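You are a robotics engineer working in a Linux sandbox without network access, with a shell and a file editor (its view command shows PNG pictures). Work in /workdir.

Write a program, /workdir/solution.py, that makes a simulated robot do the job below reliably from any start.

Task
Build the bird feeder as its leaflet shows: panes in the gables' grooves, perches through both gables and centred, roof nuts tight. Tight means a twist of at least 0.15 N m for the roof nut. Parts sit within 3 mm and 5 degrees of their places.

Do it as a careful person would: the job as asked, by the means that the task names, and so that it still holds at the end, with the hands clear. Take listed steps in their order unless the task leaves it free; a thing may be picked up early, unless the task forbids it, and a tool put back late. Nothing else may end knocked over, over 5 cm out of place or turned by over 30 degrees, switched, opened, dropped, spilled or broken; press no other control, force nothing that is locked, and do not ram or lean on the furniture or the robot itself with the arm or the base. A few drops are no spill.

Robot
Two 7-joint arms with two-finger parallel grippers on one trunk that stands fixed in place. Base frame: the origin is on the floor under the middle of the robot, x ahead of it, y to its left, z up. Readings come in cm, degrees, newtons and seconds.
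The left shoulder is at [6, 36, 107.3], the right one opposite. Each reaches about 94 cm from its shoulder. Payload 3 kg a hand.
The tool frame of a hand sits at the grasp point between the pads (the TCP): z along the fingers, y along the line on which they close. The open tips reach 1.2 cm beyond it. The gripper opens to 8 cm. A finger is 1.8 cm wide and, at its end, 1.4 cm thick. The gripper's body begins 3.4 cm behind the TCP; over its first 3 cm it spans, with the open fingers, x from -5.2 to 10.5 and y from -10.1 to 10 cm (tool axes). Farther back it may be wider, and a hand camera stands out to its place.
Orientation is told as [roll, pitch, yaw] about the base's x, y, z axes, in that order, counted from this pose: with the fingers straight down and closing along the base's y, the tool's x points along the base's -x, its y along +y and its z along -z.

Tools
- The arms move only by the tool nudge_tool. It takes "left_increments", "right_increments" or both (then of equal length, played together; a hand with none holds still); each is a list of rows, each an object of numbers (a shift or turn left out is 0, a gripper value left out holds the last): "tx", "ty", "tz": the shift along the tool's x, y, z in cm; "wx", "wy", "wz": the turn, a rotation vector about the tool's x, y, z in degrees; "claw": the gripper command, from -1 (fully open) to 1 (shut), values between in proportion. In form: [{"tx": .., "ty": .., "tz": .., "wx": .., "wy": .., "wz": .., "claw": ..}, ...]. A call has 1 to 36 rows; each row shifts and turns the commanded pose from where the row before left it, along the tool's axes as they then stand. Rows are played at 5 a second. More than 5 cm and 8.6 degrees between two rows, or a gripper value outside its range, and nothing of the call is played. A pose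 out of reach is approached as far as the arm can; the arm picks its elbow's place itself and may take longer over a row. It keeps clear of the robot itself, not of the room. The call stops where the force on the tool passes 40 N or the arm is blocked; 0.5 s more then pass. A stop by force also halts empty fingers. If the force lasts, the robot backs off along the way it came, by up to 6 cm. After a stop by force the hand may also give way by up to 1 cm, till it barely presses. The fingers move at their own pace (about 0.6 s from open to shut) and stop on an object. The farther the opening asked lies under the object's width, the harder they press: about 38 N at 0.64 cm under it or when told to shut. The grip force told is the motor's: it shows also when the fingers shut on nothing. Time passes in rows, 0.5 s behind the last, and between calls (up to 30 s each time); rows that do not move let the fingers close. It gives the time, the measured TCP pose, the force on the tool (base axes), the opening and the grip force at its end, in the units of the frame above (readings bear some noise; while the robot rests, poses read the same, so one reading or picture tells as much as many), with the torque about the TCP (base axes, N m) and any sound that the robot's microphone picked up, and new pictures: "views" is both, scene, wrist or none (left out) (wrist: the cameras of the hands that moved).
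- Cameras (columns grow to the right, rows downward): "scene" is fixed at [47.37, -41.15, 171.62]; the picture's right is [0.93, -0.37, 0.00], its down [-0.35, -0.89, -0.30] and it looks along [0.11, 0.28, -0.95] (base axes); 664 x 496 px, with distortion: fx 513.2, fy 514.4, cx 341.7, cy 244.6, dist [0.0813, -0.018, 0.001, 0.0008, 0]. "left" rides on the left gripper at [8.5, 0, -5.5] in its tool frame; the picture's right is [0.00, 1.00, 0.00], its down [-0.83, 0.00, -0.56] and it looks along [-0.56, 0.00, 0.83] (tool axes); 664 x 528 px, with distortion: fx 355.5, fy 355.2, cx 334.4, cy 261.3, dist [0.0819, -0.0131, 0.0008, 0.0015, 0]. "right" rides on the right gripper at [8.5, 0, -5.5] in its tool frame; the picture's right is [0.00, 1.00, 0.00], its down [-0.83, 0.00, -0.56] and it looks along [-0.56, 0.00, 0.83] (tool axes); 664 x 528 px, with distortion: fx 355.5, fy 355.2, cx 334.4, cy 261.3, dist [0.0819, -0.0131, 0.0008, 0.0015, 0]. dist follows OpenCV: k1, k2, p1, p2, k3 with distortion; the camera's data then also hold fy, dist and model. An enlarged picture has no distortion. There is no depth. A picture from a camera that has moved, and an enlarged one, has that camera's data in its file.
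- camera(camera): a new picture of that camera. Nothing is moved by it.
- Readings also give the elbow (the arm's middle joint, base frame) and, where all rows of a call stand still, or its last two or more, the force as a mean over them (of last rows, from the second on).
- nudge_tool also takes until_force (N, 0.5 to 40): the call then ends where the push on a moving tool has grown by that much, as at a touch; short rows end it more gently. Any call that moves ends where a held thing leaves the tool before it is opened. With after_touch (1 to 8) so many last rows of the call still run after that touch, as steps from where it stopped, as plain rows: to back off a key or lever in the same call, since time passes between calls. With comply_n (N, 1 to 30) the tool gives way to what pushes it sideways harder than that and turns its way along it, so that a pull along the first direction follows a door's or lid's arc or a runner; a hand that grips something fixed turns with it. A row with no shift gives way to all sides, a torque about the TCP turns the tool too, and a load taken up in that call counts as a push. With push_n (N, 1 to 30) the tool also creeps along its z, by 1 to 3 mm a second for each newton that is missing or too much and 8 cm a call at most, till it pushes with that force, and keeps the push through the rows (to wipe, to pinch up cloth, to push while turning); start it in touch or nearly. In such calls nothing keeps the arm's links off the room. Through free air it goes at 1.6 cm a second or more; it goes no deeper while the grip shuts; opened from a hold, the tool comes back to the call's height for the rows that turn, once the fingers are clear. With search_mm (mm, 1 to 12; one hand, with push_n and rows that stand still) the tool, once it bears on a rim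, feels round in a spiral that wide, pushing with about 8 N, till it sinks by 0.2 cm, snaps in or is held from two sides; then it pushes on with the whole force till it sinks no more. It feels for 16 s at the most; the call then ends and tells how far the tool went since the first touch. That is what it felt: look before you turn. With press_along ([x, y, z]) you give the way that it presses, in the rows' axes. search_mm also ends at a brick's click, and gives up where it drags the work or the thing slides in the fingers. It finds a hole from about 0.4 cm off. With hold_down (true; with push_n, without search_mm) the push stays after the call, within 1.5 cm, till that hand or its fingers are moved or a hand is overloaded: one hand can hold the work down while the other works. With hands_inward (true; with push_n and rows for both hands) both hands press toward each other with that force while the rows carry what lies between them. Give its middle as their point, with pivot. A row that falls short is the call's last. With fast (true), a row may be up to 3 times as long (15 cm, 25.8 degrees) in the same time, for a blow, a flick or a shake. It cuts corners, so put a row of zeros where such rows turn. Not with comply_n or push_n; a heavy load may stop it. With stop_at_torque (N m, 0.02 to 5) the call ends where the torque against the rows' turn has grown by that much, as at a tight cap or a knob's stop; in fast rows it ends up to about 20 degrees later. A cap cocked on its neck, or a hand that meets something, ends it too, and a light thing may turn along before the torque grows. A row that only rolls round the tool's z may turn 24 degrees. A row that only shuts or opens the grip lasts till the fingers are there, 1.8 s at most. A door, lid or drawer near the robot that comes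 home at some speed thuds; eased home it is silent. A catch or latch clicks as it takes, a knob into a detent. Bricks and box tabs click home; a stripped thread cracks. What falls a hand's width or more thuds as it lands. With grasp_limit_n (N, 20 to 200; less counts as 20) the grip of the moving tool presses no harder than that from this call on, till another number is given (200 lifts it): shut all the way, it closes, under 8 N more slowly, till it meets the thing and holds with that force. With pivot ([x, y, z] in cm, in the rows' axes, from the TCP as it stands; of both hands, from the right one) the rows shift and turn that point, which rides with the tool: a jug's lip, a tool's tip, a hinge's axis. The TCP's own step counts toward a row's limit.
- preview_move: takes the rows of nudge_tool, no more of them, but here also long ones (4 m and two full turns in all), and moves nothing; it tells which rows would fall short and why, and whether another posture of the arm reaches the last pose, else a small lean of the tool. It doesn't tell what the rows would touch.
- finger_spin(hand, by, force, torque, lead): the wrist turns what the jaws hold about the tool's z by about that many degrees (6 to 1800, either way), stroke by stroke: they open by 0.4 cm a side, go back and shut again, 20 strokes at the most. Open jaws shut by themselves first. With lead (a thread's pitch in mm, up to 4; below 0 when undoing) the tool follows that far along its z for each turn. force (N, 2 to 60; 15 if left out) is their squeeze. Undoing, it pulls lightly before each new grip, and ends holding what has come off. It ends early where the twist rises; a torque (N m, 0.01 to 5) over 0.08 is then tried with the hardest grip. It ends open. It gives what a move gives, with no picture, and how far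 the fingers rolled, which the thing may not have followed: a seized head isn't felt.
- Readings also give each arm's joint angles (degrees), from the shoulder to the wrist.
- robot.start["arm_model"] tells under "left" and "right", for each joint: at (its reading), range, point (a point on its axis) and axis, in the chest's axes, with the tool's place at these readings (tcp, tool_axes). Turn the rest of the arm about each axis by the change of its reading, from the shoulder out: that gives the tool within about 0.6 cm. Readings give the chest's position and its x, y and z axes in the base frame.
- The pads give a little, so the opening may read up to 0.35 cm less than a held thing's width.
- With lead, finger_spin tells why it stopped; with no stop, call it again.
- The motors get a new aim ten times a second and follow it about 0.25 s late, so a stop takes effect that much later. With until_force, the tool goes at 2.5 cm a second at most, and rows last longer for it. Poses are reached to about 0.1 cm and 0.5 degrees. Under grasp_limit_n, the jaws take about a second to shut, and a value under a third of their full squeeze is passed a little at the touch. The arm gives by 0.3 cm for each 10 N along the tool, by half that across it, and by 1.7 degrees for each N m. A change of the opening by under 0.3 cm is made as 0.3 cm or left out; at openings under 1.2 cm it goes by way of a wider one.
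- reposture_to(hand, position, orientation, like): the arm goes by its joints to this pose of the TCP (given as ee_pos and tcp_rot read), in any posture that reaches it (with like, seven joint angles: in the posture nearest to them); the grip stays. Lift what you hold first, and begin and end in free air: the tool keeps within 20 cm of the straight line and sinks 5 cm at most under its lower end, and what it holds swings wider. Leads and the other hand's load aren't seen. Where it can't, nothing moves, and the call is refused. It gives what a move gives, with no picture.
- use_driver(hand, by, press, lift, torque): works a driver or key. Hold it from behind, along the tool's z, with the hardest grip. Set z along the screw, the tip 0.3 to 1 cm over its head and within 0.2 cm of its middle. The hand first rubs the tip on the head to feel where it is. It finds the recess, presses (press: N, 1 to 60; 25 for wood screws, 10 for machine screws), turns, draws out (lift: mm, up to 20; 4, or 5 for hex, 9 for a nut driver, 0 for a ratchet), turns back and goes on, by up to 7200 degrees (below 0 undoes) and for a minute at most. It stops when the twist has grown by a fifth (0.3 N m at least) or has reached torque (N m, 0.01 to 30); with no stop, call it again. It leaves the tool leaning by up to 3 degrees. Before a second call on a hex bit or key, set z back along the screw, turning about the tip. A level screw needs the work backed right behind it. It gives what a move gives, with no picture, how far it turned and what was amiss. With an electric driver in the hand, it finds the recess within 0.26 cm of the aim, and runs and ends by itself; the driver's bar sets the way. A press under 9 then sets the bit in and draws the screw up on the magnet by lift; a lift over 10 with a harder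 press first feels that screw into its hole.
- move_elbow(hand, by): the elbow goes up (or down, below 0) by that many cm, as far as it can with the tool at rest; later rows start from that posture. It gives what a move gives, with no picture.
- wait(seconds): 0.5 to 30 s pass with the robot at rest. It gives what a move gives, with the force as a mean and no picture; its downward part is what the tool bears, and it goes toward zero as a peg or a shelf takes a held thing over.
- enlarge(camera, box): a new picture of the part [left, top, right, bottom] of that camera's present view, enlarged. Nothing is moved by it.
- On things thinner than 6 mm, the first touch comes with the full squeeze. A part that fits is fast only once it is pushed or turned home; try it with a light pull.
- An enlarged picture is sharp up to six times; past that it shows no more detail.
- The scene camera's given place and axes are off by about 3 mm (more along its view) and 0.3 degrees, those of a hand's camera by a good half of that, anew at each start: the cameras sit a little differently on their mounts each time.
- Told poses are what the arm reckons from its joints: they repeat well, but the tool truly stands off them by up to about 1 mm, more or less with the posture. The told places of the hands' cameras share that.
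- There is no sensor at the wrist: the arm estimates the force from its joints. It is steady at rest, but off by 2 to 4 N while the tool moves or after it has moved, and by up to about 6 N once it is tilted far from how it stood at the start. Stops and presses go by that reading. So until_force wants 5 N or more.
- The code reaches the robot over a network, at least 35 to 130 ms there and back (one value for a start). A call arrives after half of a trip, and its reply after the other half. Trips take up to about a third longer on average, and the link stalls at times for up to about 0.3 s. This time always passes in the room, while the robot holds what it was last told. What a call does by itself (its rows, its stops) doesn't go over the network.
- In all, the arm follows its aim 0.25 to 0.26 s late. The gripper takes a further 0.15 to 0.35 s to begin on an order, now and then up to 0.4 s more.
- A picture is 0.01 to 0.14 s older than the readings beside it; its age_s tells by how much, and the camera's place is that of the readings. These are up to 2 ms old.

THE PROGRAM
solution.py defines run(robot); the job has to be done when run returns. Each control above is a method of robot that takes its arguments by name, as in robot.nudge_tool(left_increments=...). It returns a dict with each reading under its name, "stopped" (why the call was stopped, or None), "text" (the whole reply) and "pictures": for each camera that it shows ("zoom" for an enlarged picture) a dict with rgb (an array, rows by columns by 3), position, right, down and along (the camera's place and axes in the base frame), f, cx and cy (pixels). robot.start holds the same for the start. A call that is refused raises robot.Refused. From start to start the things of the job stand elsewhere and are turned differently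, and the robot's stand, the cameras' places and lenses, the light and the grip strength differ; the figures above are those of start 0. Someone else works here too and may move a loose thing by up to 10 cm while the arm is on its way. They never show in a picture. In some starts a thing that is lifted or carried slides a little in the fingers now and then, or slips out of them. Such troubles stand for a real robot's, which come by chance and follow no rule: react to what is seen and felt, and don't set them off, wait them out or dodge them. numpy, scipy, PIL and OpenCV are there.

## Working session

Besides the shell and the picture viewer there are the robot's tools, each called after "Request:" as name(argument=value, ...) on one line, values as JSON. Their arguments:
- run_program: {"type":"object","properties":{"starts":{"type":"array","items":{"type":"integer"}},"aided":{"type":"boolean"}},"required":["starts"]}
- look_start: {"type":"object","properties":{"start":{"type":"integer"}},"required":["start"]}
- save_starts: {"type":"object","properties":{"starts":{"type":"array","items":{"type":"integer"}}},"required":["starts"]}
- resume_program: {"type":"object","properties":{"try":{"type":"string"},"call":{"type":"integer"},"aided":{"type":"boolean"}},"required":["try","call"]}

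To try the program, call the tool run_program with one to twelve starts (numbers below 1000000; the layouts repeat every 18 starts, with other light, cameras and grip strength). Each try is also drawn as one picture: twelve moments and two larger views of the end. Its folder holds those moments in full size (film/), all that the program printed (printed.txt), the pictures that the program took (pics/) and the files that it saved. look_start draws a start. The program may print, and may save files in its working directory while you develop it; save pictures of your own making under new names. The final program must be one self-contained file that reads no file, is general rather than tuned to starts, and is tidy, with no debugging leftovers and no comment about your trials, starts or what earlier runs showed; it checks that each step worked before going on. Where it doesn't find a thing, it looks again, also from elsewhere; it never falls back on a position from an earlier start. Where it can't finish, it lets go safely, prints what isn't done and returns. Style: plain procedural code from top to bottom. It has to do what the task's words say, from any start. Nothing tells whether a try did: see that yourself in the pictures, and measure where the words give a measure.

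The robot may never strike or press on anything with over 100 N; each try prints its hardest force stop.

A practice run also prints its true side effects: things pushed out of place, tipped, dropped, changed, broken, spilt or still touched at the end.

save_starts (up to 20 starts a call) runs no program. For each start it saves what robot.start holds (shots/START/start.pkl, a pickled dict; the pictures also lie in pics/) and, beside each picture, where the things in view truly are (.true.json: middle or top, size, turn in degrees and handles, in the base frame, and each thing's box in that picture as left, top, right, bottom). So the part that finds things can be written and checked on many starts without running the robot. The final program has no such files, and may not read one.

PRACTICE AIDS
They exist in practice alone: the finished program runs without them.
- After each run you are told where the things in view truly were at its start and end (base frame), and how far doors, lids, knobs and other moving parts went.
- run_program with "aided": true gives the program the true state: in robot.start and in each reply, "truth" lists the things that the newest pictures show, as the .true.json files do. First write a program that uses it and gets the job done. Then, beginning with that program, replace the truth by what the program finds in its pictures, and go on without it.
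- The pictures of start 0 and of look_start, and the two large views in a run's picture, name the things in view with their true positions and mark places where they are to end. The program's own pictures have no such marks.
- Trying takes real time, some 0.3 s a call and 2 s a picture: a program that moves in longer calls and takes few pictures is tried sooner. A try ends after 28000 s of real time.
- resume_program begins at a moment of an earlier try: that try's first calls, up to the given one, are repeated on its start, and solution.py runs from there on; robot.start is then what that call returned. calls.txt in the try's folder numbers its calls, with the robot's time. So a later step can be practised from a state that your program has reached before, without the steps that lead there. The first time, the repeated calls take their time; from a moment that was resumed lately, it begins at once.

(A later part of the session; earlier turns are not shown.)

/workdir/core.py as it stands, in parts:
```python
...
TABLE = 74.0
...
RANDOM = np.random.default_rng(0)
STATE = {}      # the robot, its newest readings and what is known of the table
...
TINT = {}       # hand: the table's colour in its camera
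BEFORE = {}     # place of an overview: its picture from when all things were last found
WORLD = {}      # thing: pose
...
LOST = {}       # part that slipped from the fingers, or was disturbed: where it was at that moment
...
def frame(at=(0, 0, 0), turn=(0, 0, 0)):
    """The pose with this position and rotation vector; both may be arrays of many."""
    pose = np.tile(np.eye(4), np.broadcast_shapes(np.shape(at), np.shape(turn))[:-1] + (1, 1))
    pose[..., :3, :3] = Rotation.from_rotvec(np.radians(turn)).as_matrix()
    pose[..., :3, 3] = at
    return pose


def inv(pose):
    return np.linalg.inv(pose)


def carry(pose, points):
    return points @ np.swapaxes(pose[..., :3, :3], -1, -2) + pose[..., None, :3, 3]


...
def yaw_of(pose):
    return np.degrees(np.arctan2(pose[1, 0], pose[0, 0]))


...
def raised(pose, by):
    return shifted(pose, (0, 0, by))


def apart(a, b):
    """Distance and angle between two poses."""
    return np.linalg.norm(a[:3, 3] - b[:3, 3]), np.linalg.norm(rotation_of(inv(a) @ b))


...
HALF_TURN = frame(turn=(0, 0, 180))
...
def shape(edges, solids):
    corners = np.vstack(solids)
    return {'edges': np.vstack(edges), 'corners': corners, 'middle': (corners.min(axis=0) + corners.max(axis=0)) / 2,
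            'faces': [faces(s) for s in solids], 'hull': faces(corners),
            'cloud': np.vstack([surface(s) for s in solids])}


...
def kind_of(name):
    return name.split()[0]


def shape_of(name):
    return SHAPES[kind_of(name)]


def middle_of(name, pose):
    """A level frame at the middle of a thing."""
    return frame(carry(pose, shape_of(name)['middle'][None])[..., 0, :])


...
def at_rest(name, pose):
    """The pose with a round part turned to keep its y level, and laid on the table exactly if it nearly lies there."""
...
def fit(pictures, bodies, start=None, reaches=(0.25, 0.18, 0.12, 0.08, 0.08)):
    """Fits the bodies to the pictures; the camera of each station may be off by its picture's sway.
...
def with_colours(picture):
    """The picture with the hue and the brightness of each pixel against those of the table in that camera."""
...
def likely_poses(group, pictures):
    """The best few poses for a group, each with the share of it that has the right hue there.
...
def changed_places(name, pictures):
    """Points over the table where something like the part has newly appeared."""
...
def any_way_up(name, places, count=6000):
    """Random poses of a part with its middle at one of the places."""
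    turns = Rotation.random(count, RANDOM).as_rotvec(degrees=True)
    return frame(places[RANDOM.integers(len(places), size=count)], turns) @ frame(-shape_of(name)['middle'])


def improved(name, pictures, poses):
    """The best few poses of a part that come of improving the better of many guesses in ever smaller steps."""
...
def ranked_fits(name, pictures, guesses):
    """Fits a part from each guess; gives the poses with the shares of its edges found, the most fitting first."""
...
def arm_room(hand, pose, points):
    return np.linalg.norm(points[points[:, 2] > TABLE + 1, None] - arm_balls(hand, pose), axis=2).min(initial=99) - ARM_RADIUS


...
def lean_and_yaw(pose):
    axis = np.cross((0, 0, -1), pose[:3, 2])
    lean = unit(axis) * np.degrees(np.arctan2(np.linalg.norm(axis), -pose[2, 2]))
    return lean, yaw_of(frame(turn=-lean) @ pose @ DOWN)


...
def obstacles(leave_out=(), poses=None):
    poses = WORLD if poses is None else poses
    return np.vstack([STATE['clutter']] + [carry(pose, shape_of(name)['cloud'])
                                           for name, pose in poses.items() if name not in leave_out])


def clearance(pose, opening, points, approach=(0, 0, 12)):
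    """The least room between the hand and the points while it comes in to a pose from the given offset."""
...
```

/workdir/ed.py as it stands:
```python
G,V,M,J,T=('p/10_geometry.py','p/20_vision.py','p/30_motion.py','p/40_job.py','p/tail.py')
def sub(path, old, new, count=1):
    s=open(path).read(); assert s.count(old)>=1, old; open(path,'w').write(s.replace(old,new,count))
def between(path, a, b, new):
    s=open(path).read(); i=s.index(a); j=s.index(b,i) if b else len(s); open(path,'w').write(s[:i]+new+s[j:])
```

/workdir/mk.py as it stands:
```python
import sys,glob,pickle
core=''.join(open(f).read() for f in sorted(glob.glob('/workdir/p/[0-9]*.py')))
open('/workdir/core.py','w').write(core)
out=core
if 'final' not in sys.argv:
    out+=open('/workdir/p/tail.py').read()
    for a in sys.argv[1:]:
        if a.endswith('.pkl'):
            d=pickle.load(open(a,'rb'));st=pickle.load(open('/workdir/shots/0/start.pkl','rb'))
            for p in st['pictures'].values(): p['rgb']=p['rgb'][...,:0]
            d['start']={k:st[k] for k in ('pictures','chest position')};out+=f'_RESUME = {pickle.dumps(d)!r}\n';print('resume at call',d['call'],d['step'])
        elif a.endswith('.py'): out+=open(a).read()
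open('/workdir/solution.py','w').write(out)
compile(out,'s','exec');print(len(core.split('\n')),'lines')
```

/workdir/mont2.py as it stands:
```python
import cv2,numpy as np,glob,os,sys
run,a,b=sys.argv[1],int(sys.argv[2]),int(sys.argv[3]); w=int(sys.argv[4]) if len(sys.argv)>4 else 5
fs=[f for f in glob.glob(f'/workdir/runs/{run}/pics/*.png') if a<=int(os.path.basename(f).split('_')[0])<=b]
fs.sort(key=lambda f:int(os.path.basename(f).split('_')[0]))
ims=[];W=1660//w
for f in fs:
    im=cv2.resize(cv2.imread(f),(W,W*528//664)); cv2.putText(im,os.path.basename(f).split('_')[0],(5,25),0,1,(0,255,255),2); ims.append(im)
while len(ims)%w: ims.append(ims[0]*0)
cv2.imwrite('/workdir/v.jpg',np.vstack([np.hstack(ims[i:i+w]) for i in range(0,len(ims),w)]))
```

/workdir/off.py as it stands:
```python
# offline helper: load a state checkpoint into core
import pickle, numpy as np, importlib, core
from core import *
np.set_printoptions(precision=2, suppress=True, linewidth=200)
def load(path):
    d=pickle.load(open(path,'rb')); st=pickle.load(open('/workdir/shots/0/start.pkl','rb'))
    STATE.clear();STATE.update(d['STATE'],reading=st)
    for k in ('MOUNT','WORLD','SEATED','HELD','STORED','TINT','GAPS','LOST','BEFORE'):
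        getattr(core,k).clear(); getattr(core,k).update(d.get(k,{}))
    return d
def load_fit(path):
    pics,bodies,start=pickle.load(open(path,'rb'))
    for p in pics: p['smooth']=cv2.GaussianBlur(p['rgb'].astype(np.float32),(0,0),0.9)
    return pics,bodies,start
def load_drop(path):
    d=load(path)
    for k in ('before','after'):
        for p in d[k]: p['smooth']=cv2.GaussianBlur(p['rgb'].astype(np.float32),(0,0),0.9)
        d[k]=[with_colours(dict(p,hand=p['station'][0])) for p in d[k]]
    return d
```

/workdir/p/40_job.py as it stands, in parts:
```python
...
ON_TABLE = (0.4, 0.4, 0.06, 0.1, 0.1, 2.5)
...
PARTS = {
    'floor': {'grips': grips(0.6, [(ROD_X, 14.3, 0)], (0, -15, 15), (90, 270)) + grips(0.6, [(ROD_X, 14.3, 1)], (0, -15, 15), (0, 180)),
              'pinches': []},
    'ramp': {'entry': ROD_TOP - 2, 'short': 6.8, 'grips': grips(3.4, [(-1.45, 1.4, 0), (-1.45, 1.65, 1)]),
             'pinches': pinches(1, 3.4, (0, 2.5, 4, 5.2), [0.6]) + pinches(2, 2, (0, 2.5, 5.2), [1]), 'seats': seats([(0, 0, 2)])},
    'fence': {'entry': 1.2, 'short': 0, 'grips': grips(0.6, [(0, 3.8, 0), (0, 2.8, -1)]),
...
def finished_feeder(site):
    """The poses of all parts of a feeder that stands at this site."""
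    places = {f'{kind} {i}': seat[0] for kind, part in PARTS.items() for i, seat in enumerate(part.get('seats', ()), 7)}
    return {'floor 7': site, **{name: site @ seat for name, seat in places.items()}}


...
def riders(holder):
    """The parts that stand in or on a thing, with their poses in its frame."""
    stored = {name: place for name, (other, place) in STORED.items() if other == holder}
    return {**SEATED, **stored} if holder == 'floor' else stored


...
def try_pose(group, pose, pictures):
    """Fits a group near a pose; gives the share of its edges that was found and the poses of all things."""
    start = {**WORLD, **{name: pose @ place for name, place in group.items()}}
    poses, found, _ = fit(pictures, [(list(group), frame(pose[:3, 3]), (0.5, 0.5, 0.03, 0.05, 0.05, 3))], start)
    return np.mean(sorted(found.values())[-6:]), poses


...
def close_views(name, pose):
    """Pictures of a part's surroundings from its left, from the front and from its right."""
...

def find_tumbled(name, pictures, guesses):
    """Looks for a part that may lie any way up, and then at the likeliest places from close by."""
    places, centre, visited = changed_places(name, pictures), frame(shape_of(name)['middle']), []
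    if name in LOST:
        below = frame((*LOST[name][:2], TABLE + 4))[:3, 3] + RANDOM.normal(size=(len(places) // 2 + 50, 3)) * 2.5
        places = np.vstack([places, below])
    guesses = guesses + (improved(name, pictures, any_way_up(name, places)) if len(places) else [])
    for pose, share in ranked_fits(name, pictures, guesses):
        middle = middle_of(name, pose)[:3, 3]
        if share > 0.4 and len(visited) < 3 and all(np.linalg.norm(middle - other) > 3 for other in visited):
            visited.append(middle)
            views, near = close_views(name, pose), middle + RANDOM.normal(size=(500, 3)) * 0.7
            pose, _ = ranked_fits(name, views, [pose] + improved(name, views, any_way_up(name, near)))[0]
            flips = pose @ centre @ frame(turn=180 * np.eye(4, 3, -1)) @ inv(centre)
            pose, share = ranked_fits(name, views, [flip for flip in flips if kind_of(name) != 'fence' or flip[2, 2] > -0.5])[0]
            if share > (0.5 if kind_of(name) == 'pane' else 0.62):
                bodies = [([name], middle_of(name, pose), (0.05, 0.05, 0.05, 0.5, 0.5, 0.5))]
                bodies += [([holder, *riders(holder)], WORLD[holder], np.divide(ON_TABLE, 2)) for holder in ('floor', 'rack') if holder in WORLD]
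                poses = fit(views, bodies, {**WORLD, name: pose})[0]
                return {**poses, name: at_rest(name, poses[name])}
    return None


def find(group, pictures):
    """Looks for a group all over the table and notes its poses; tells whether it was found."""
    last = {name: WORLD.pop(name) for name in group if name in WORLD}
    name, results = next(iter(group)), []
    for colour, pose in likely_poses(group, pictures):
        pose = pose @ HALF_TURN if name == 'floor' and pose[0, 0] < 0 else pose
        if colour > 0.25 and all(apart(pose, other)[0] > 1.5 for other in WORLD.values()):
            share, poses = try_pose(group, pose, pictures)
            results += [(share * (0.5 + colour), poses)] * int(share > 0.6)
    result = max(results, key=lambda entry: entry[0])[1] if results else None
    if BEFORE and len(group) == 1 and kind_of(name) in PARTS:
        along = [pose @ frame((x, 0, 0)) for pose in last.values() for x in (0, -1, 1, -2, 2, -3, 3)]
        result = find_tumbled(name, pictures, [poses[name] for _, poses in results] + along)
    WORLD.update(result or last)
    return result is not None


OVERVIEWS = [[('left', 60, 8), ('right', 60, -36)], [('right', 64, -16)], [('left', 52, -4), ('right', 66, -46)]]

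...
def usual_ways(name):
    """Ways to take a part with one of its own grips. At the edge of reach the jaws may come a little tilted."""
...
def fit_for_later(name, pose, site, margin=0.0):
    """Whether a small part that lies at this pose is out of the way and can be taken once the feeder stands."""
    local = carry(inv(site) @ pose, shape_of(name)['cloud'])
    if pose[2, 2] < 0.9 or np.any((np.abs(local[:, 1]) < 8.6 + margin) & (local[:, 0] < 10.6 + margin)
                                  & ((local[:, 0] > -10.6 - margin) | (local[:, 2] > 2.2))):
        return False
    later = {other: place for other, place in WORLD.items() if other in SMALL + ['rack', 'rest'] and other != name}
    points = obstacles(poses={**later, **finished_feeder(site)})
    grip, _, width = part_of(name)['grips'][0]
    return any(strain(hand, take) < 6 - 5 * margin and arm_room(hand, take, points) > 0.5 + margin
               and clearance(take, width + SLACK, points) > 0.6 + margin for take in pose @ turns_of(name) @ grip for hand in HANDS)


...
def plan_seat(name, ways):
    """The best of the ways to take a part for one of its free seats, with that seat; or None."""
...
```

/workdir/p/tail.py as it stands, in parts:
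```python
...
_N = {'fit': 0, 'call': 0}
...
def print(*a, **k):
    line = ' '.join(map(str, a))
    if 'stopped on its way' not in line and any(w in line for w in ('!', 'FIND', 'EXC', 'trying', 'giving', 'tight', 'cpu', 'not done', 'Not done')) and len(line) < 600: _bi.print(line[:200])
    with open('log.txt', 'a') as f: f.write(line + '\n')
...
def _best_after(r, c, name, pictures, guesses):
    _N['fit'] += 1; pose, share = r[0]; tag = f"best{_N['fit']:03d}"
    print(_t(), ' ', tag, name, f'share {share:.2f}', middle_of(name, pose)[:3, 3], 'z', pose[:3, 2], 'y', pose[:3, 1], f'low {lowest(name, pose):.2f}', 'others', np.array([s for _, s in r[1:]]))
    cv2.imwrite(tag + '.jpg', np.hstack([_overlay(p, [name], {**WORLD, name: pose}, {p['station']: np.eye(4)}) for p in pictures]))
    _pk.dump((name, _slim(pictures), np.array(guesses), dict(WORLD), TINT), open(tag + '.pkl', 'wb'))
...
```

```bash
cd /workdir; python mk.py >/dev/null; python - <<'E'
from off import *
d=load('runs/042_start98/state_nut2.pkl')
for n in ('floor','nut 2','rest','rack'): print(n, WORLD[n][:3,3], yaw_of(WORLD[n]))
ch=plan_seat('nut 2',usual_ways('nut 2'))
g=WORLD['nut 2']@ch['take']; print(ch['hand'],ch['cost'],g[:3,3],lean_and_yaw(g))
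for n in WORLD:
    pts=carry(WORLD[n],shape_of(n)['cloud'])
    print(n, [round(clearance(raised(g,h),3.8,pts,(0,0,0)),2) for h in (0,2.4,3.4)], round(arm_room('right',raised(g,2.4),pts),1))
print('clutter',clearance(raised(g,2.4),3.8,STATE['clutter'],(0,0,0)),arm_room('right',raised(g,2.4),STATE['clutter']))
E
grep -n "elbow\|off goal" runs/042_start98/log.txt | tail -5; grep -n "" runs/042_start98/calls.txt | sed -n 655,658p; python mont2.py 042_start98 700 750 5
```

```text
floor [ 57.97 -14.62  73.97] -10.790129920361236
nut 2 [ 61.91 -28.03  74.  ] 121.08773563795528
rest [ 53.97 -40.5   74.  ] 87.08143519261836
rack [67.13 10.77 73.99] 1.34637611965283
right 3.366698469574616 [ 61.91 -28.03  75.9 ] (array([ 0., -0.,  0.]), np.float64(81.08773562926223))
rack [np.float64(3.0), np.float64(3.0), np.float64(3.0)] 31.2
fence 1 [np.float64(2.54), np.float64(3.0), np.float64(3.0)] 15.2
pane 2 [np.float64(3.0), np.float64(3.0), np.float64(3.0)] 8.8
gable 1 [np.float64(1.14), np.float64(1.99), np.float64(1.99)] 10.1
gable 2 [np.float64(3.0), np.float64(3.0), np.float64(3.0)] 8.4
rest [np.float64(3.0), np.float64(3.0), np.float64(3.0)] 17.2
perch 1 [np.float64(3.0), np.float64(3.0), np.float64(3.0)] 19.5
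perch 2 [np.float64(2.41), np.float64(3.0), np.float64(3.0)] 14.9
floor [np.float64(3.0), np.float64(3.0), np.float64(3.0)] 5.7
ramp [np.float64(3.0), np.float64(3.0), np.float64(3.0)] 16.3
bar [np.float64(3.0), np.float64(3.0), np.float64(3.0)] 4.7
nut 1 [np.float64(3.0), np.float64(3.0), np.float64(3.0)] 4.4
nut 2 [np.float64(0.85), np.float64(1.2), np.float64(2.2)] 16.9
fence 2 [np.float64(3.0), np.float64(3.0), np.float64(3.0)] 18.5
pane 1 [np.float64(3.0), np.float64(3.0), np.float64(3.0)] 11.4
roof [np.float64(0.21), np.float64(0.21), np.float64(0.28)] 6.7
clutter 3.0 19.772853093462967
39:[185s c62]   elbow right [-106.  -37.   86.  100.   32.   95.  -24.] [ -1.   4.   1. 101.  -0.  86.   0.]
166:[1091s c390]   elbow right [ 70.  16. -78. 101.  14.  89. -11.] [  0.   4.   0. 101.   0.  87.  -0.]
184:[1214s c439]   elbow left [ 55.  19. -36.  85.  15.  91.  19.] [26. 16.  0. 85.  5. 90. 26.]
185:[1222s c442]   elbow right [  60.   79. -117.   95.   65.  124.  -46.] [  4.   4.  -4. 101.   0.  87.  -0.]
263:[1977s c832]   elbow left [ 52.  18. -31.  85.  13.  90.  20.] [25. 16.  1. 85.  5. 89. 25.]
655:655 1687.7 s enlarge
656:656 1689.5 s nudge_tool
657:657 1690.6 s nudge_tool
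658:658 1692.1 s nudge_tool
```

View /workdir/v.jpg

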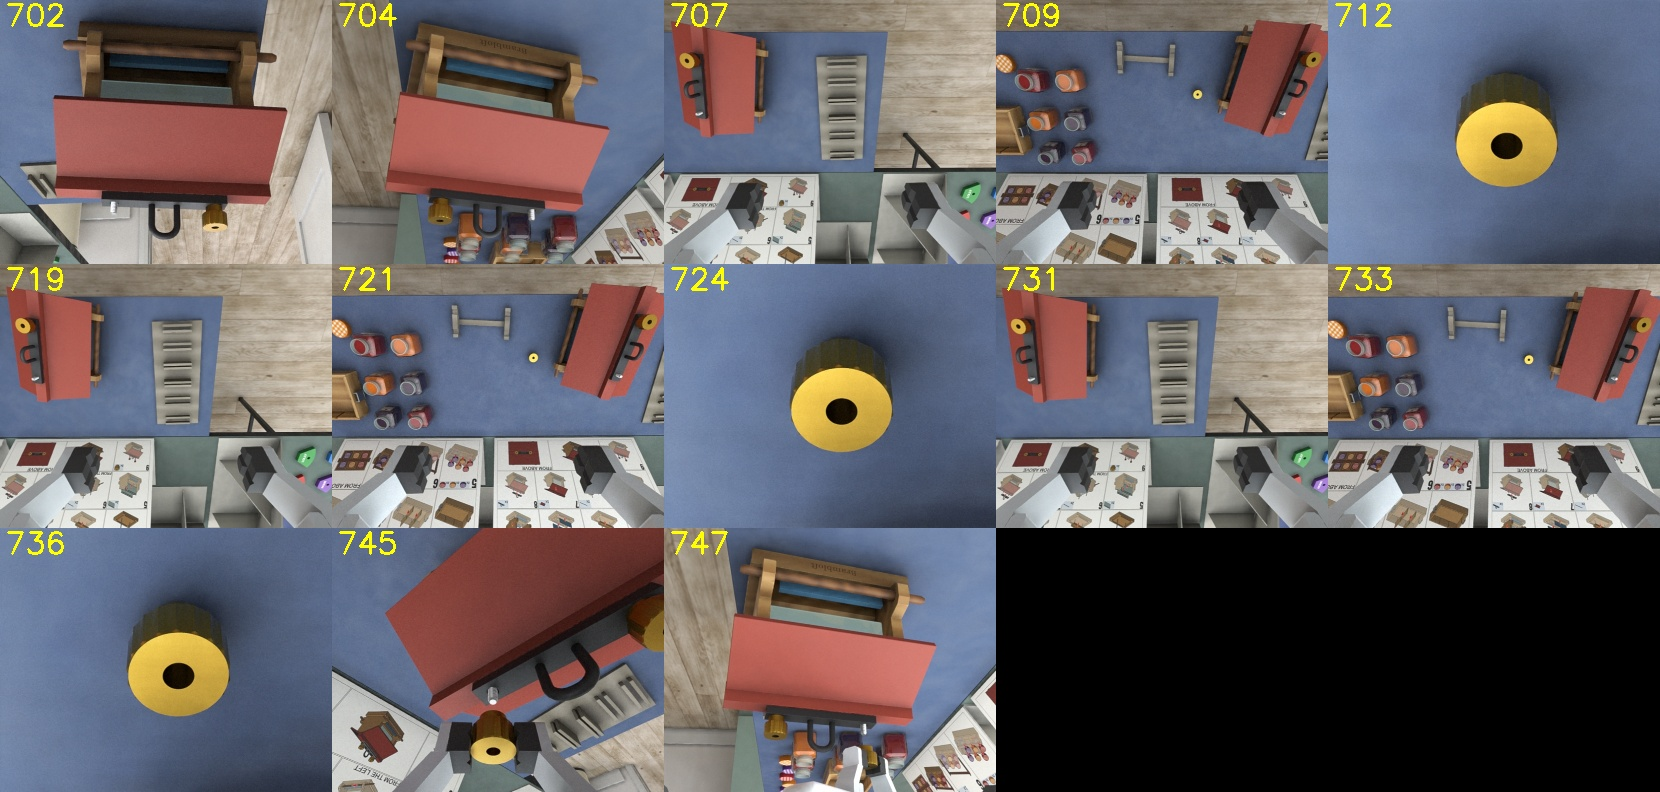

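```bash
cd /workdir; for d in runs/02[5-9]* runs/03* runs/04*; do t=$(grep -h "  tight" $d/log.txt 2>/dev/null | awk '{print $4"("$5")"}' | tr '\n' ' '); [ -n "$t" ] && echo "$(basename $d) $t"; done
```

```text
026_start71 ----------------.-.-.-.-TST-T-TSTST-T-T-TST-TSTST-TST-TS() ----------------T-.-.-.-.STST-TS.ST-T-TST-.ST-TSTSTSTSTS() 
027_start71 .----D5(39.8) .------.----D18(39.8) T-D7(39.8) 
030_start72 .------T-T-.--D16(30.6) .------D10(30.8) T-D17(30.8) 
030_start80 .----D7(39.7) .------T-T-T-T-(39.8) .-D8(39.8) 
030_start82 .------T-.--D17(43.7) .-----D8(43.8) T-T-T-T-(43.8) 
030_start88 T-.----D10(32.7) .------T-T-T-TD7(32.9) T-T-T-D4(32.9) 
039_start91 T-T-T-.---D7(37.9) .------D6(38.1) TD4(38.1) 
040_start92 .------.---D4(25.6) .------.--D11(25.6) T-T-T-.--D16(25.6) 
040_start93 .----D7(25.7) .------.-D8(25.7) T-.---D17(25.7) 
042_start97 .------T-.-S----T-.------T-T-T-(23.8) .------T-.------T-.------.------T-.-----D8(23.8) T-.------.----D10(23.8) 
042_start98 .---D10(35.9) .------.----D9(35.9) .--D9(35.9) 
```

```bash
cd /workdir; grep -n "" runs/042_start95/log.txt | grep -v "cand\|first" | awk 'length<300' | sed -n '/DROP fence 2/,$p' | head -40 | cut -c1-220; ls runs/042_start95/*.pkl | grep -v "fit\|best"
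```

```text
110:[733s c241] ! DROP fence 2 row 6 of 27 at [61.6, 8.67, 88.54]
111:the left hand was stopped on its way; trying again
113:[745s c248]   best034 fence 2 share 0.97 [59.47 11.13 75.62] z [-0.99  0.09 -0.15] y [ 0.14 -0.06 -0.99] low 0.84 others [0.92 0.83 0.77 0.63 0.78 0.68 0.69 0.67 0.63 0.64 0.61 0.39]
114:[775s c256]   best035 fence 2 share 0.80 [59.66 11.22 75.58] z [-0.93  0.09 -0.35] y [ 0.35 -0.03 -0.94] low 0.71 others [0.65 0.6  0.63]
115:[775s c256]   best036 fence 2 share 0.80 [59.67 11.22 75.59] z [-0.92  0.09 -0.38] y [-0.38  0.03  0.93] low 0.70 others [0.82 0.82 0.8 ]
116:[775s c256] FIND fence 2 [61.27 11.76] -> (array([61.19, 11.07]), -95)
117:[775s c256]   other ways fence 2 0 12.7s
118:[775s c256]   other ways fence 2 17 5.3s
119:[775s c256]   other ways fence 2 19 5.4s
120:[775s c256]   other ways fence 2 17 8.0s
121:[775s c256]   other ways fence 2 17 7.4s
122:[775s c256]   other ways fence 2 15 6.6s
123:[775s c256]   other ways fence 2 11 8.6s
124:[775s c256]   other ways fence 2 13 9.6s
125:[775s c256]   other ways fence 2 14 7.9s
126:[775s c256]   other ways fence 2 9 12.2s
127:[775s c256]   other ways fence 2 11 7.4s
128:[831s c262] ! dragged True fence 2 [ 0.  11.5  0. ]
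130:[843s c266]   elbow left [ 58.  21. -40.  84.  17.  92.  17.] [25. 17.  0. 84.  5. 90. 25.]
132:[846s c269] FIND rack [69.44 11.03] -> (array([67.74, 18.01]), -25)
134:[846s c269]   best037 fence 2 share 0.90 [59.78 20.48 75.68] z [ 0. -0.  1.] y [-0.91  0.42  0.  ] low 0.11 others [0.9  0.75 0.82 0.69 0.83 0.76 0.46 0.39 0.41 0.38 0.38 0.4  0.35]
135:[878s c276]   best038 fence 2 share 0.71 [58.83 22.11 75.75] z [-0.87  0.4  -0.29] y [-0.27  0.12  0.96] low 0.99 others [0.69 0.68 0.52]
136:[878s c276]   best039 fence 2 share 0.73 [58.84 22.11 75.7 ] z [ 0.87 -0.4   0.29] y [-0.26  0.12  0.96] low 0.96 others [0.7  0.72 0.71]
137:[878s c276] FIND fence 2 [61.19 22.57] -> (array([57.43, 22.76]), 65)
138:[878s c276]   other ways fence 2 0 15.8s
139:[878s c276]   other ways fence 2 22 4.6s
140:[878s c276]   other ways fence 2 22 4.3s
141:[878s c276]   other ways fence 2 19 6.1s
142:[878s c276]   other ways fence 2 19 6.3s
143:[878s c276]   other ways fence 2 17 6.8s
144:[878s c276]   other ways fence 2 17 8.0s
145:[878s c276]   other ways fence 2 13 13.4s
146:[930s c281] ! dragged True fence 2 [ -6.75 -11.69   0.  ]
149:[938s c286] FIND rack [67.8  18.03] -> (array([63.45, 11.96]), -4)
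151:[938s c286]   best040 fence 2 share 0.88 [53.33 12.12 76.11] z [ 1.   -0.06  0.04] y [-0.04  0.03  1.  ] low 1.60 others [0.93 0.9  0.88 0.91 0.9  0.79 0.34 0.3  0.21 0.23 0.26 0.17 0.18]
152:[974s c294]   best041 fence 2 share 0.80 [53.6  12.19 75.7 ] z [-0.97  0.07 -0.21] y [ 0.21 -0.01 -0.98] low 1.06 others [0.74 0.73 0.7 ]
153:[974s c294]   best042 fence 2 share 0.80 [53.6  12.2  75.69] z [ 0.97 -0.07  0.21] y [-0.21  0.01  0.98] low 1.05 others [0.81 0.8  0.8 ]
154:[974s c294] FIND fence 2 [50.68 11.07] -> (array([52.02, 12.31]), 86)
155:[974s c294]   other ways fence 2 2 17.5s
156:[974s c294]   other ways fence 2 21 5.9s
runs/042_start95/find173_bar.pkl
runs/042_start95/find256_fence2.pkl
runs/042_start95/find269_rack.pkl
runs/042_start95/find276_fence2.pkl
runs/042_start95/find286_rack.pkl
runs/042_start95/find294_fence2.pkl
runs/042_start95/find305_rack.pkl
runs/042_start95/find313_fence2.pkl
runs/042_start95/find31_floor.pkl
runs/042_start95/find323_rack.pkl
runs/042_start95/find331_fence2.pkl
runs/042_start95/find342_floor.pkl
runs/042_start95/find342_rack.pkl
runs/042_start95/find350_fence2.pkl
runs/042_start95/find395_fence2.pkl
runs/042_start95/find5_bar.pkl
runs/042_start95/find98_ramp.pkl
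runs/042_start95/state_calibrate_both.pkl
runs/042_start95/state_fence1.pkl
runs/042_start95/state_fence2.pkl
runs/042_start95/state_ramp.pkl
runs/042_start95/state_set_up_floor.pkl
runs/042_start95/state_site.pkl
runs/042_start95/state_slip159.pkl
runs/042_start95/state_slip18.pkl
runs/042_start95/state_slip244.pkl
runs/042_start95/state_slip85.pkl
```

```bash
cd /workdir; grep -n "" runs/042_start96/log.txt | awk 'length<400' | sed -n '/DROP nut 2/,/== ramp/p' | cut -c1-260 | head -50; ls runs/042_start96/find*
```

```text
70:[421s c144] ! DROP nut 2 row 4 of 12 at [75.73, -12.37, 78.16]
71:the right hand was stopped on its way; trying again
72:[437s c152]   cand nut 2 [(0.76, array([ 62., -28.])), (0.69, array([ 74., -20.]))]
73:[437s c152]   best018 nut 2 share 0.88 [ 62.03 -28.06  75.  ] z [-0.08  0.01  1.  ] y [-0.85  0.52 -0.07] low -0.00 others [0.87 0.84 0.   0.   0.   0.   0.   0.   0.  ]
74:[463s c159]   best019 nut 2 share 0.00 [ 62.04 -28.06  75.  ] z [-0.01  0.01  1.  ] y [-0.34  0.94 -0.01] low 0.05 others [0. 0. 0.]
75:[463s c159]   best020 nut 2 share 0.00 [ 62.03 -28.06  75.02] z [-0.  0.  1.] y [-0.34  0.94 -0.  ] low 0.07 others [0. 0. 0.]
76:[463s c159] FIND nut 2 [ 71.73 -26.02] -> None
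77:[475s c161]   cand nut 2 [(0.58, array([ 74., -20.]))]
78:[475s c161]   best021 nut 2 share 0.87 [ 73.29 -19.7   75.87] z [ 0.1   0.99 -0.02] y [-0.99  0.1   0.11] low 0.78 others [0. 0. 0. 0. 0. 0. 0. 0. 0.]
79:[491s c167]   best022 nut 2 share 0.54 [ 73.89 -19.86  75.06] z [0.99 0.   0.13] y [-0.07  0.85  0.52] low -0.05 others [0.53 0.48 0.43]
80:[491s c167]   best023 nut 2 share 0.54 [ 73.87 -19.84  74.93] z [1.   0.01 0.06] y [-0.04  0.85  0.52] low -0.16 others [0.51 0.5  0.51]
81:[491s c167] FIND nut 2 [ 71.73 -26.02] -> None
82:[510s c172]   cand nut 2 [(0.6, array([ 74., -20.]))]
83:[510s c172]   best024 nut 2 share 0.00 [ 82.86 -14.89  78.54] z [0.79 0.11 0.61] y [ 0.41  0.63 -0.65] low 3.42 others [0. 0. 0. 0. 0. 0. 0. 0. 0.]
84:[510s c172] FIND nut 2 [ 71.73 -26.02] -> None
85:[510s c172] take fence 1 left cost 5.1 grip [0.  0.  3.8] lean/yaw [0. 0. 0.] -101.0 stretch/q7 [ 46.9 -73.3]
86:[526s c175]   fit25 fence 1 q1.00 d[-0.04 -0.04 -0.  ] [-0.01 -0.    0.05] sway 0.00/0.00
87:[534s c179]   took fence 1 gap 0.47 40.8
88:[539s c181] ! DROP fence 1 row 11 of 26 at [56.99, -3.16, 88.53]
89:the left hand was stopped on its way; trying again
90:[552s c188]   cand fence 1 [(0.92, array([57. , -0.5])), (0.86, array([55.5, -1.5])), (0.85, array([58.5,  0. ])), (0.8, array([59.5,  1. ]))]
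91:[552s c188]   best026 fence 1 share 0.95 [57.06 -0.5  75.62] z [-0.    0.01  1.  ] y [-0.53  0.85 -0.01] low 0.05 others [0.95 0.95 0.8  0.78 0.79 0.81 0.67 0.62 0.64 0.59 0.52 0.48 0.49]
92:[584s c196]   best027 fence 1 share 0.94 [57.08 -0.53 75.58] z [ 0.   -0.01 -1.  ] y [-0.53  0.85 -0.01] low 0.01 others [0.94 0.94 0.94]
93:[584s c196]   best028 fence 1 share 0.94 [57.08 -0.53 75.57] z [-0.    0.01  1.  ] y [-0.53  0.85 -0.01] low 0.01 others [0.94]
94:[584s c196] FIND fence 1 [54.7  10.48] -> (array([57.11, -0.54]), 32)
95:[584s c196]   cand nut 2 [(0.62, array([ 74., -20.]))]
96:[584s c196]   best029 nut 2 share 0.51 [60.91  2.14 75.31] z [ 0.43 -0.74 -0.52] y [0.9  0.32 0.29] low -0.07 others [0.44 0.  ]
97:[619s c204]   best030 nut 2 share 0.00 [60.59  2.78 76.02] z [ 0.5  -0.82  0.29] y [-0.87 -0.48  0.15] low 0.90 others [0. 0. 0.]
98:[619s c204]   best031 nut 2 share 0.00 [60.56  2.77 76.06] z [ 0.5  -0.82  0.29] y [-0.87 -0.48  0.15] low 0.94 others [0. 0. 0.]
99:[619s c204] FIND nut 2 None -> None
100:[631s c206]   cand nut 2 [(0.54, array([ 74., -20.]))]
101:[631s c206]   best032 nut 2 share 0.88 [54.38  8.61 75.53] z [-0.97  0.19  0.17] y [ 0.02 -0.6   0.8 ] low 0.46 others [0.98 0.93]
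102:[652s c214]   best033 nut 2 share 0.00 [54.   10.14 74.85] z [ 0.98 -0.19  0.01] y [ 0.18  0.93 -0.33] low -0.18 others [0. 0. 0.]
103:[652s c214]   best034 nut 2 share 0.00 [54.   10.13 74.75] z [ 0.98 -0.19  0.01] y [ 0.18  0.93 -0.33] low -0.28 others [0. 0. 0.]
104:[652s c214] FIND nut 2 None -> None
105:[671s c219]   cand nut 2 [(0.63, array([ 74., -20.]))]
106:[671s c219]   best035 nut 2 share 0.98 [54.35  8.53 75.32] z [-0.97  0.19 -0.14] y [ 0.15  0.09 -0.98] low 0.14 others [0.96 0.96]
107:[693s c227]   best036 nut 2 share 0.00 [53.72  8.74 74.87] z [ 0.98 -0.18 -0.01] y [0.12 0.6  0.79] low -0.17 others [0. 0. 0.]
108:[693s c227]   best037 nut 2 share 0.00 [53.76  8.79 74.73] z [ 0.98 -0.19  0.01] y [0.11 0.6  0.79] low -0.31 others [0. 0. 0.]
109:[693s c227] FIND nut 2 None -> None
110:[693s c227] take fence 1 right cost 2.2 grip [0.  0.  3.8] lean/yaw [-0. -0. -0.] -148.0 stretch/q7 [  54.1 -177. ]
111:[710s c229]   fit38 fence 1 q0.94 d[-0.06  0.04  0.02] [-0.    0.01  0.03] sway 0.01/0.00
112:[722s c236]   took fence 1 gap 0.5 40.9
113:[730s c240]   fit39 fence 1 q0.97 d[ 0.07 -0.02 -0.11] [-0.21 -0.12  0.16] | floor q0.96 d[-0.02  0.06  0.04] [ 0.06 -0.03  0.07] sway 0.03/0.02 0.14/0.06
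114:[740s c244]   slid: left 0.01 F [-1.4, 0.0, 0.7] off [ 0.04 -0.03  0.01] q [  -6.   39.   32.  117.  -37.   34. -129.] pred -153
115:[749s c249]   fit40 floor q0.95 d[ 0.01 -0.03 -0.03] [-0.    0.04  0.11] sway 0.12/0.06 0.05/0.06
116:[749s c249]   fit41 fence 1 q0.99 d[ 0.02  0.01 -0.01] [0.22 0.01 0.23] | floor q0.94 d[ 0.01 -0.   -0.  ] [ 0.    0.   -0.09] sway 0.05/0.05 0.09/0.03
117:[749s c249]   seat fence 1 [ 0.03  0.01 -0.01] [0.22 0.01 0.32]
118:[749s c249] == fence 2
119:[761s c251]   elbow left [ 155.  -30. -113.   85.  -20.   92.   42.] [24. 16.  1. 85.  5. 89. 25.]
runs/042_start96/find159_nut2.pkl
runs/042_start96/find167_nut2.pkl
runs/042_start96/find172_nut2.pkl
runs/042_start96/find196_fence1.pkl
runs/042_start96/find204_nut2.pkl
runs/042_start96/find214_nut2.pkl
runs/042_start96/find227_nut2.pkl
runs/042_start96/find271_nut2.pkl
runs/042_start96/find281_nut2.pkl
runs/042_start96/find286_nut2.pkl
runs/042_start96/find322_nut2.pkl
runs/042_start96/find330_nut2.pkl
runs/042_start96/find351_nut2.pkl
runs/042_start96/find381_nut2.pkl
runs/042_start96/find399_nut2.pkl
runs/042_start96/find412_nut2.pkl
runs/042_start96/find443_nut2.pkl
runs/042_start96/find453_nut2.pkl
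runs/042_start96/find466_nut2.pkl
runs/042_start96/find493_pane1.pkl
runs/042_start96/find4_bar.pkl
runs/042_start96/find7_bar.pkl
runs/042_start96/find91_ramp.pkl
```

```bash
cd /workdir; python - <<'E'
import cv2,numpy as np
ims=[cv2.imread(f'runs/042_start96/best{n:03d}.jpg') for n in (18,22)]
W=max(i.shape[1] for i in ims)
ims=[np.pad(i,((0,0),(0,W-i.shape[1]),(0,0))) for i in ims]
cv2.imwrite('v.jpg',np.vstack(ims))
E
```

```text
(no output)
```

View /workdir/v.jpg

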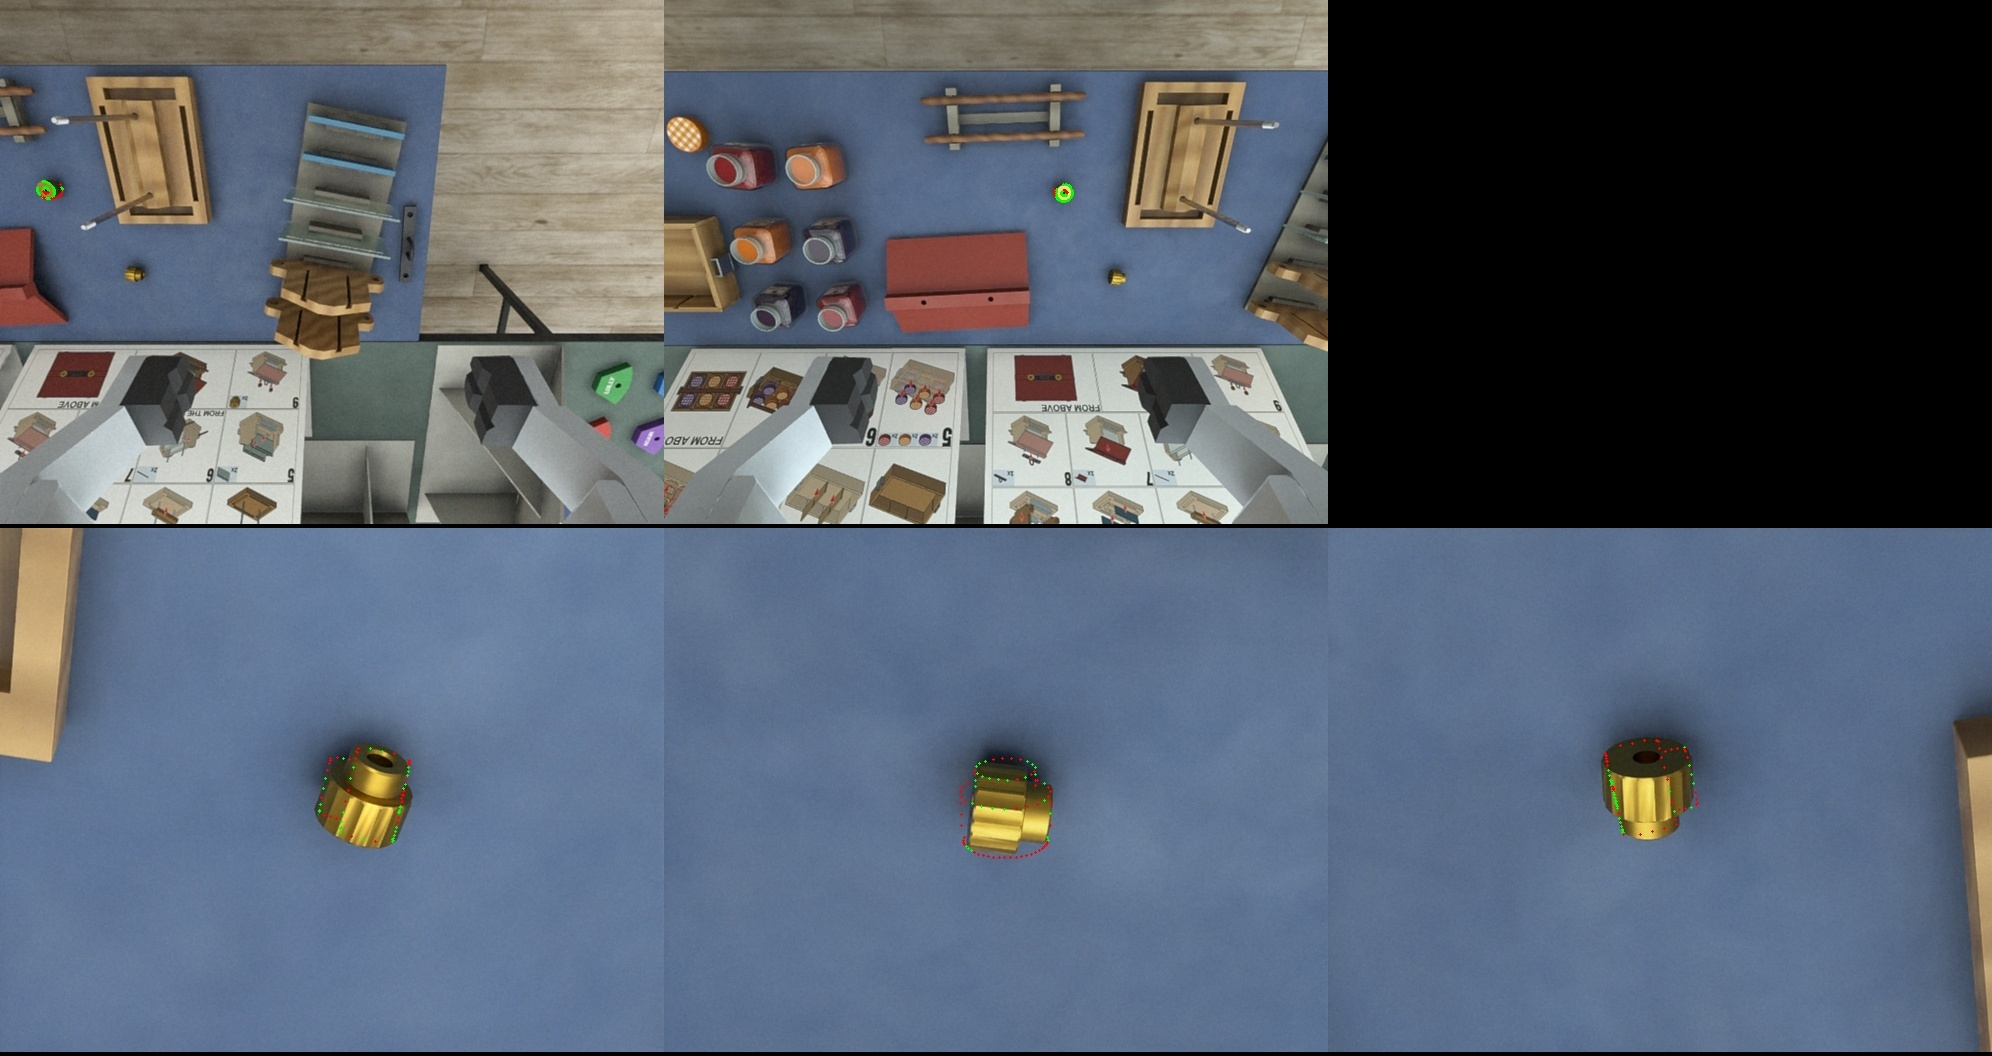

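```bash
cd /workdir; cat > t25.py <<'E'
from off import *
import sys
def load_best(path):
    name,pics,guesses,world,tint=pickle.load(open(path,'rb'))
    WORLD.clear();WORLD.update(world);TINT.update(tint)
    for p in pics: p['smooth']=cv2.GaussianBlur(p['rgb'].astype(np.float32),(0,0),0.9)
    return name,[with_colours(p) for p in pics],list(guesses)
if __name__=='__main__':
    name,views,guesses=load_best('runs/042_start96/best022.pkl')
    pose=ranked_fits(name,views,guesses)[0][0]
    mid=middle_of(name,pose)
    gs=[mid@frame(turn=(0,0,y))@inv(mid)@pose for y in range(0,360,30)]
    for p,s in ranked_fits(name,views,gs): print(round(s,2),middle_of(name,p)[:3,3],p[:3,2])
    for k in range(4):
        near = mid[:3,3] + RANDOM.normal(size=(500, 3)) * 0.7
        print([(round(s,2),p[:3,2]) for p,s in ranked_fits(name,views,improved(name, views, any_way_up(name, near)))])
E
python t25.py
```

```text
0.79 [ 74.01 -19.76  75.03] [-0.13 -0.99  0.01]
0.51 [ 73.9  -19.87  74.95] [0.99 0.02 0.11]
0.5 [ 73.91 -19.77  75.06] [-1.    0.05  0.08]
0.46 [ 73.74 -19.99  75.12] [0.49 0.85 0.17]
0.46 [ 74.05 -19.72  75.12] [ 0.86 -0.48  0.17]
0.47 [ 73.94 -19.74  75.11] [-0.85 -0.5   0.18]
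0.46 [ 73.8  -19.71  75.11] [-0.48 -0.87  0.1 ]
0.45 [ 73.96 -20.02  75.08] [-0.87  0.48  0.15]
0.45 [ 73.84 -19.69  74.82] [0.04 0.99 0.1 ]
0.48 [ 73.98 -20.03  75.07] [-0.49  0.85  0.17]
0.43 [ 73.81 -19.65  74.85] [0.86 0.5  0.11]
0.36 [ 74.06 -19.75  75.12] [ 0.49 -0.86  0.14]
[(np.float64(0.51), array([0.99, 0.01, 0.12])), (np.float64(0.51), array([ 0.99, -0.  ,  0.12])), (np.float64(0.5), array([0.99, 0.01, 0.12]))]
[(np.float64(0.55), array([0.99, 0.01, 0.14])), (np.float64(0.53), array([1.  , 0.02, 0.06])), (np.float64(0.45), array([0.99, 0.02, 0.11]))]
[(np.float64(0.56), array([0.99, 0.02, 0.14])), (np.float64(0.5), array([0.99, 0.03, 0.13])), (np.float64(0.53), array([0.99, 0.02, 0.13]))]
[(np.float64(0.56), array([0.99, 0.01, 0.14])), (np.float64(0.55), array([0.99, 0.01, 0.13])), (np.float64(0.53), array([0.99, 0.02, 0.12]))]
```

```bash
cd /workdir; cp -r p src/p_0845; python - <<'E'
from ed import *
# --- tumbled search
between(J, 'def find_tumbled(', 'OVERVIEWS =', '''def look_alikes(name, pose):
    """The poses of a part that may be mistaken for this one."""
    centre = frame(shape_of(name)['middle'])
    poses = list(pose @ centre @ frame(turn=180 * np.eye(4, 3, -1)) @ inv(centre))
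    if kind_of(name) == 'nut':
        attitudes = [(0, 0), (0, 180)] + [(yaw, 90) for yaw in range(0, 360, 15)]
        poses += [middle_of(name, pose) @ frame(turn=(0, 0, yaw)) @ frame(turn=(0, pitch, 0)) @ inv(centre)
                  for yaw, pitch in attitudes]
    return [pose for pose in poses if kind_of(name) != 'fence' or pose[2, 2] > -0.5]


def find_tumbled(name, pictures, guesses):
    """Looks for a part that may lie any way up, and then at the likeliest places from close by."""
    places, visited = changed_places(name, pictures), []
    for guess in guesses + ([frame((*LOST[name][:2], TABLE + 4))] * 4 if name in LOST else []):
        spread = 2.5 if guess[2, 3] > TABLE + 3 else 1
        places = np.vstack([places, guess[:3, 3] + RANDOM.normal(size=(len(places) // 12 + 12, 3)) * spread])
    twins = [middle_of(other, pose)[:3, 3] for other, pose in WORLD.items() if kind_of(other) == kind_of(name) == 'nut']
    places = places[[all(np.linalg.norm(place - twin) > 3.5 for twin in twins) for place in places]]
    guesses = guesses + (improved(name, pictures, any_way_up(name, places)) if len(places) else [])
    for pose, share in ranked_fits(name, pictures, guesses):
        middle = middle_of(name, pose)[:3, 3]
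        if share > 0.4 and len(visited) < 3 and all(np.linalg.norm(middle - other) > 3 for other in visited):
            visited.append(middle)
            views, near = close_views(name, pose), middle + RANDOM.normal(size=(500, 3)) * 0.7
            pose, _ = ranked_fits(name, views, [pose] + improved(name, views, any_way_up(name, near)))[0]
            pose, share = ranked_fits(name, views, look_alikes(name, pose))[0]
            if share > (0.5 if kind_of(name) == 'pane' else 0.62):
                bodies = [([name], middle_of(name, pose), (0.05, 0.05, 0.05, 0.5, 0.5, 0.5))]
                bodies += [([holder, *riders(holder)], WORLD[holder], np.divide(ON_TABLE, 2))
                           for holder in ('floor', 'rack') if holder in WORLD]
                poses = fit(views, bodies, {**WORLD, name: pose})[0]
                return {**poses, name: at_rest(name, poses[name])}
    return None


def find(group, pictures):
    """Looks for a group all over the table and notes its poses; tells whether it was found."""
    last = {name: WORLD.pop(name) for name in group if name in WORLD}
    name, results = next(iter(group)), []
    for colour, pose in likely_poses(group, pictures):
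        pose = pose @ HALF_TURN if name == 'floor' and pose[0, 0] < 0 else pose
        if colour > 0.25 and all(apart(pose, other)[0] > 1.5 for other in WORLD.values()):
            share, poses = try_pose(group, pose, pictures)
            results.append(((share > 0.6) * share * (0.5 + colour), poses))
    merit, result = max(results, key=lambda entry: entry[0], default=(0, None))
    result = result if merit else None
    if BEFORE and len(group) == 1 and kind_of(name) in PARTS:
        along = [pose @ frame((x, 0, 0)) for pose in last.values() for x in (0, -1, 1, -2, 2, -3, 3)]
        result = find_tumbled(name, pictures, [poses[name] for _, poses in results], along)
    WORLD.update(result or last)
    return result is not None


''')
between(J, 'def find_tumbled(', '    for pose, share in ranked_fits(name, pictures, guesses)', '''def likely_places(name, pictures, sightings):
    """Points where a missing part may be: where things have changed or have its colour, and under where it fell."""
    places = changed_places(name, pictures)
    clusters = [(middle_of(name, pose)[:3, 3], 0.8, len(places) // 8 + 20) for pose in sightings]
    clusters += [((*LOST[name][:2], TABLE + 4), 2.5, len(places) // 2 + 50)] if name in LOST else []
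    places = np.vstack([places] + [at + RANDOM.normal(size=(count, 3)) * spread for at, spread, count in clusters])
    for other, pose in WORLD.items():
        if kind_of(other) == kind_of(name) == 'nut':
            places = places[np.linalg.norm(places - pose[:3, 3], axis=1) > 4]
    return places


def find_tumbled(name, pictures, sightings, last):
    """Looks for a part that may lie any way up, and then at the likeliest places from close by."""
    places, visited = likely_places(name, pictures, sightings), []
    guesses = sightings + [pose @ frame((x, 0, 0)) for pose in last for x in (0, -1, 1, -2, 2, -3, 3)]
    guesses += improved(name, pictures, any_way_up(name, places)) if len(places) else []
''')
sub(J, '''        along = [pose @ frame((x, 0, 0)) for pose in last.values() for x in (0, -1, 1, -2, 2, -3, 3)]
        result = find_tumbled(name, pictures, [poses[name] for _, poses in results], along)''', '''        result = find_tumbled(name, pictures, [poses[name] for _, poses in results], last.values())''')
sub(T, "    _N['fit'] += 1; pose, share = r[0]", "    if not r: return\n    _N['fit'] += 1; pose, share = r[0]")
# --- room for the turned feeder
sub(J, "    points = obstacles(poses={**later, **finished_feeder(site)})\n",
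"""    turned = site @ frame((0, -1, 0), (0, 0, -12))      # as tightening the first nut may leave it
    points = np.vstack([obstacles(poses={**later, **finished_feeder(pose)}) for pose in (site, turned)])
""")
E
grep -n "def centre_perch" -A14 p/40_job.py | head -3; cat t16.py | head -40
```

```text
738:def centre_perch(name, sticks_out):
739-    """Takes a perch that lies in both gables by its near end and slides it to the middle."""
740-    out = way_out(name)
# do the arm balls forbid any usual grip that was used before?
from off import *
import core,glob
for f in sorted(glob.glob('runs/030_*/state_*.pkl')):
    d=load(f);n=d['step']
    if n in STEPS and n not in SEATED:
        a=plan_seat(n,usual_ways(n));keep=core.arm_room;core.arm_room=lambda *a:9
        b=plan_seat(n,usual_ways(n));core.arm_room=keep
        if not a or a['cost']!=b['cost']: print(f,a and a['cost'],b and b['cost'])
print('ok')
```

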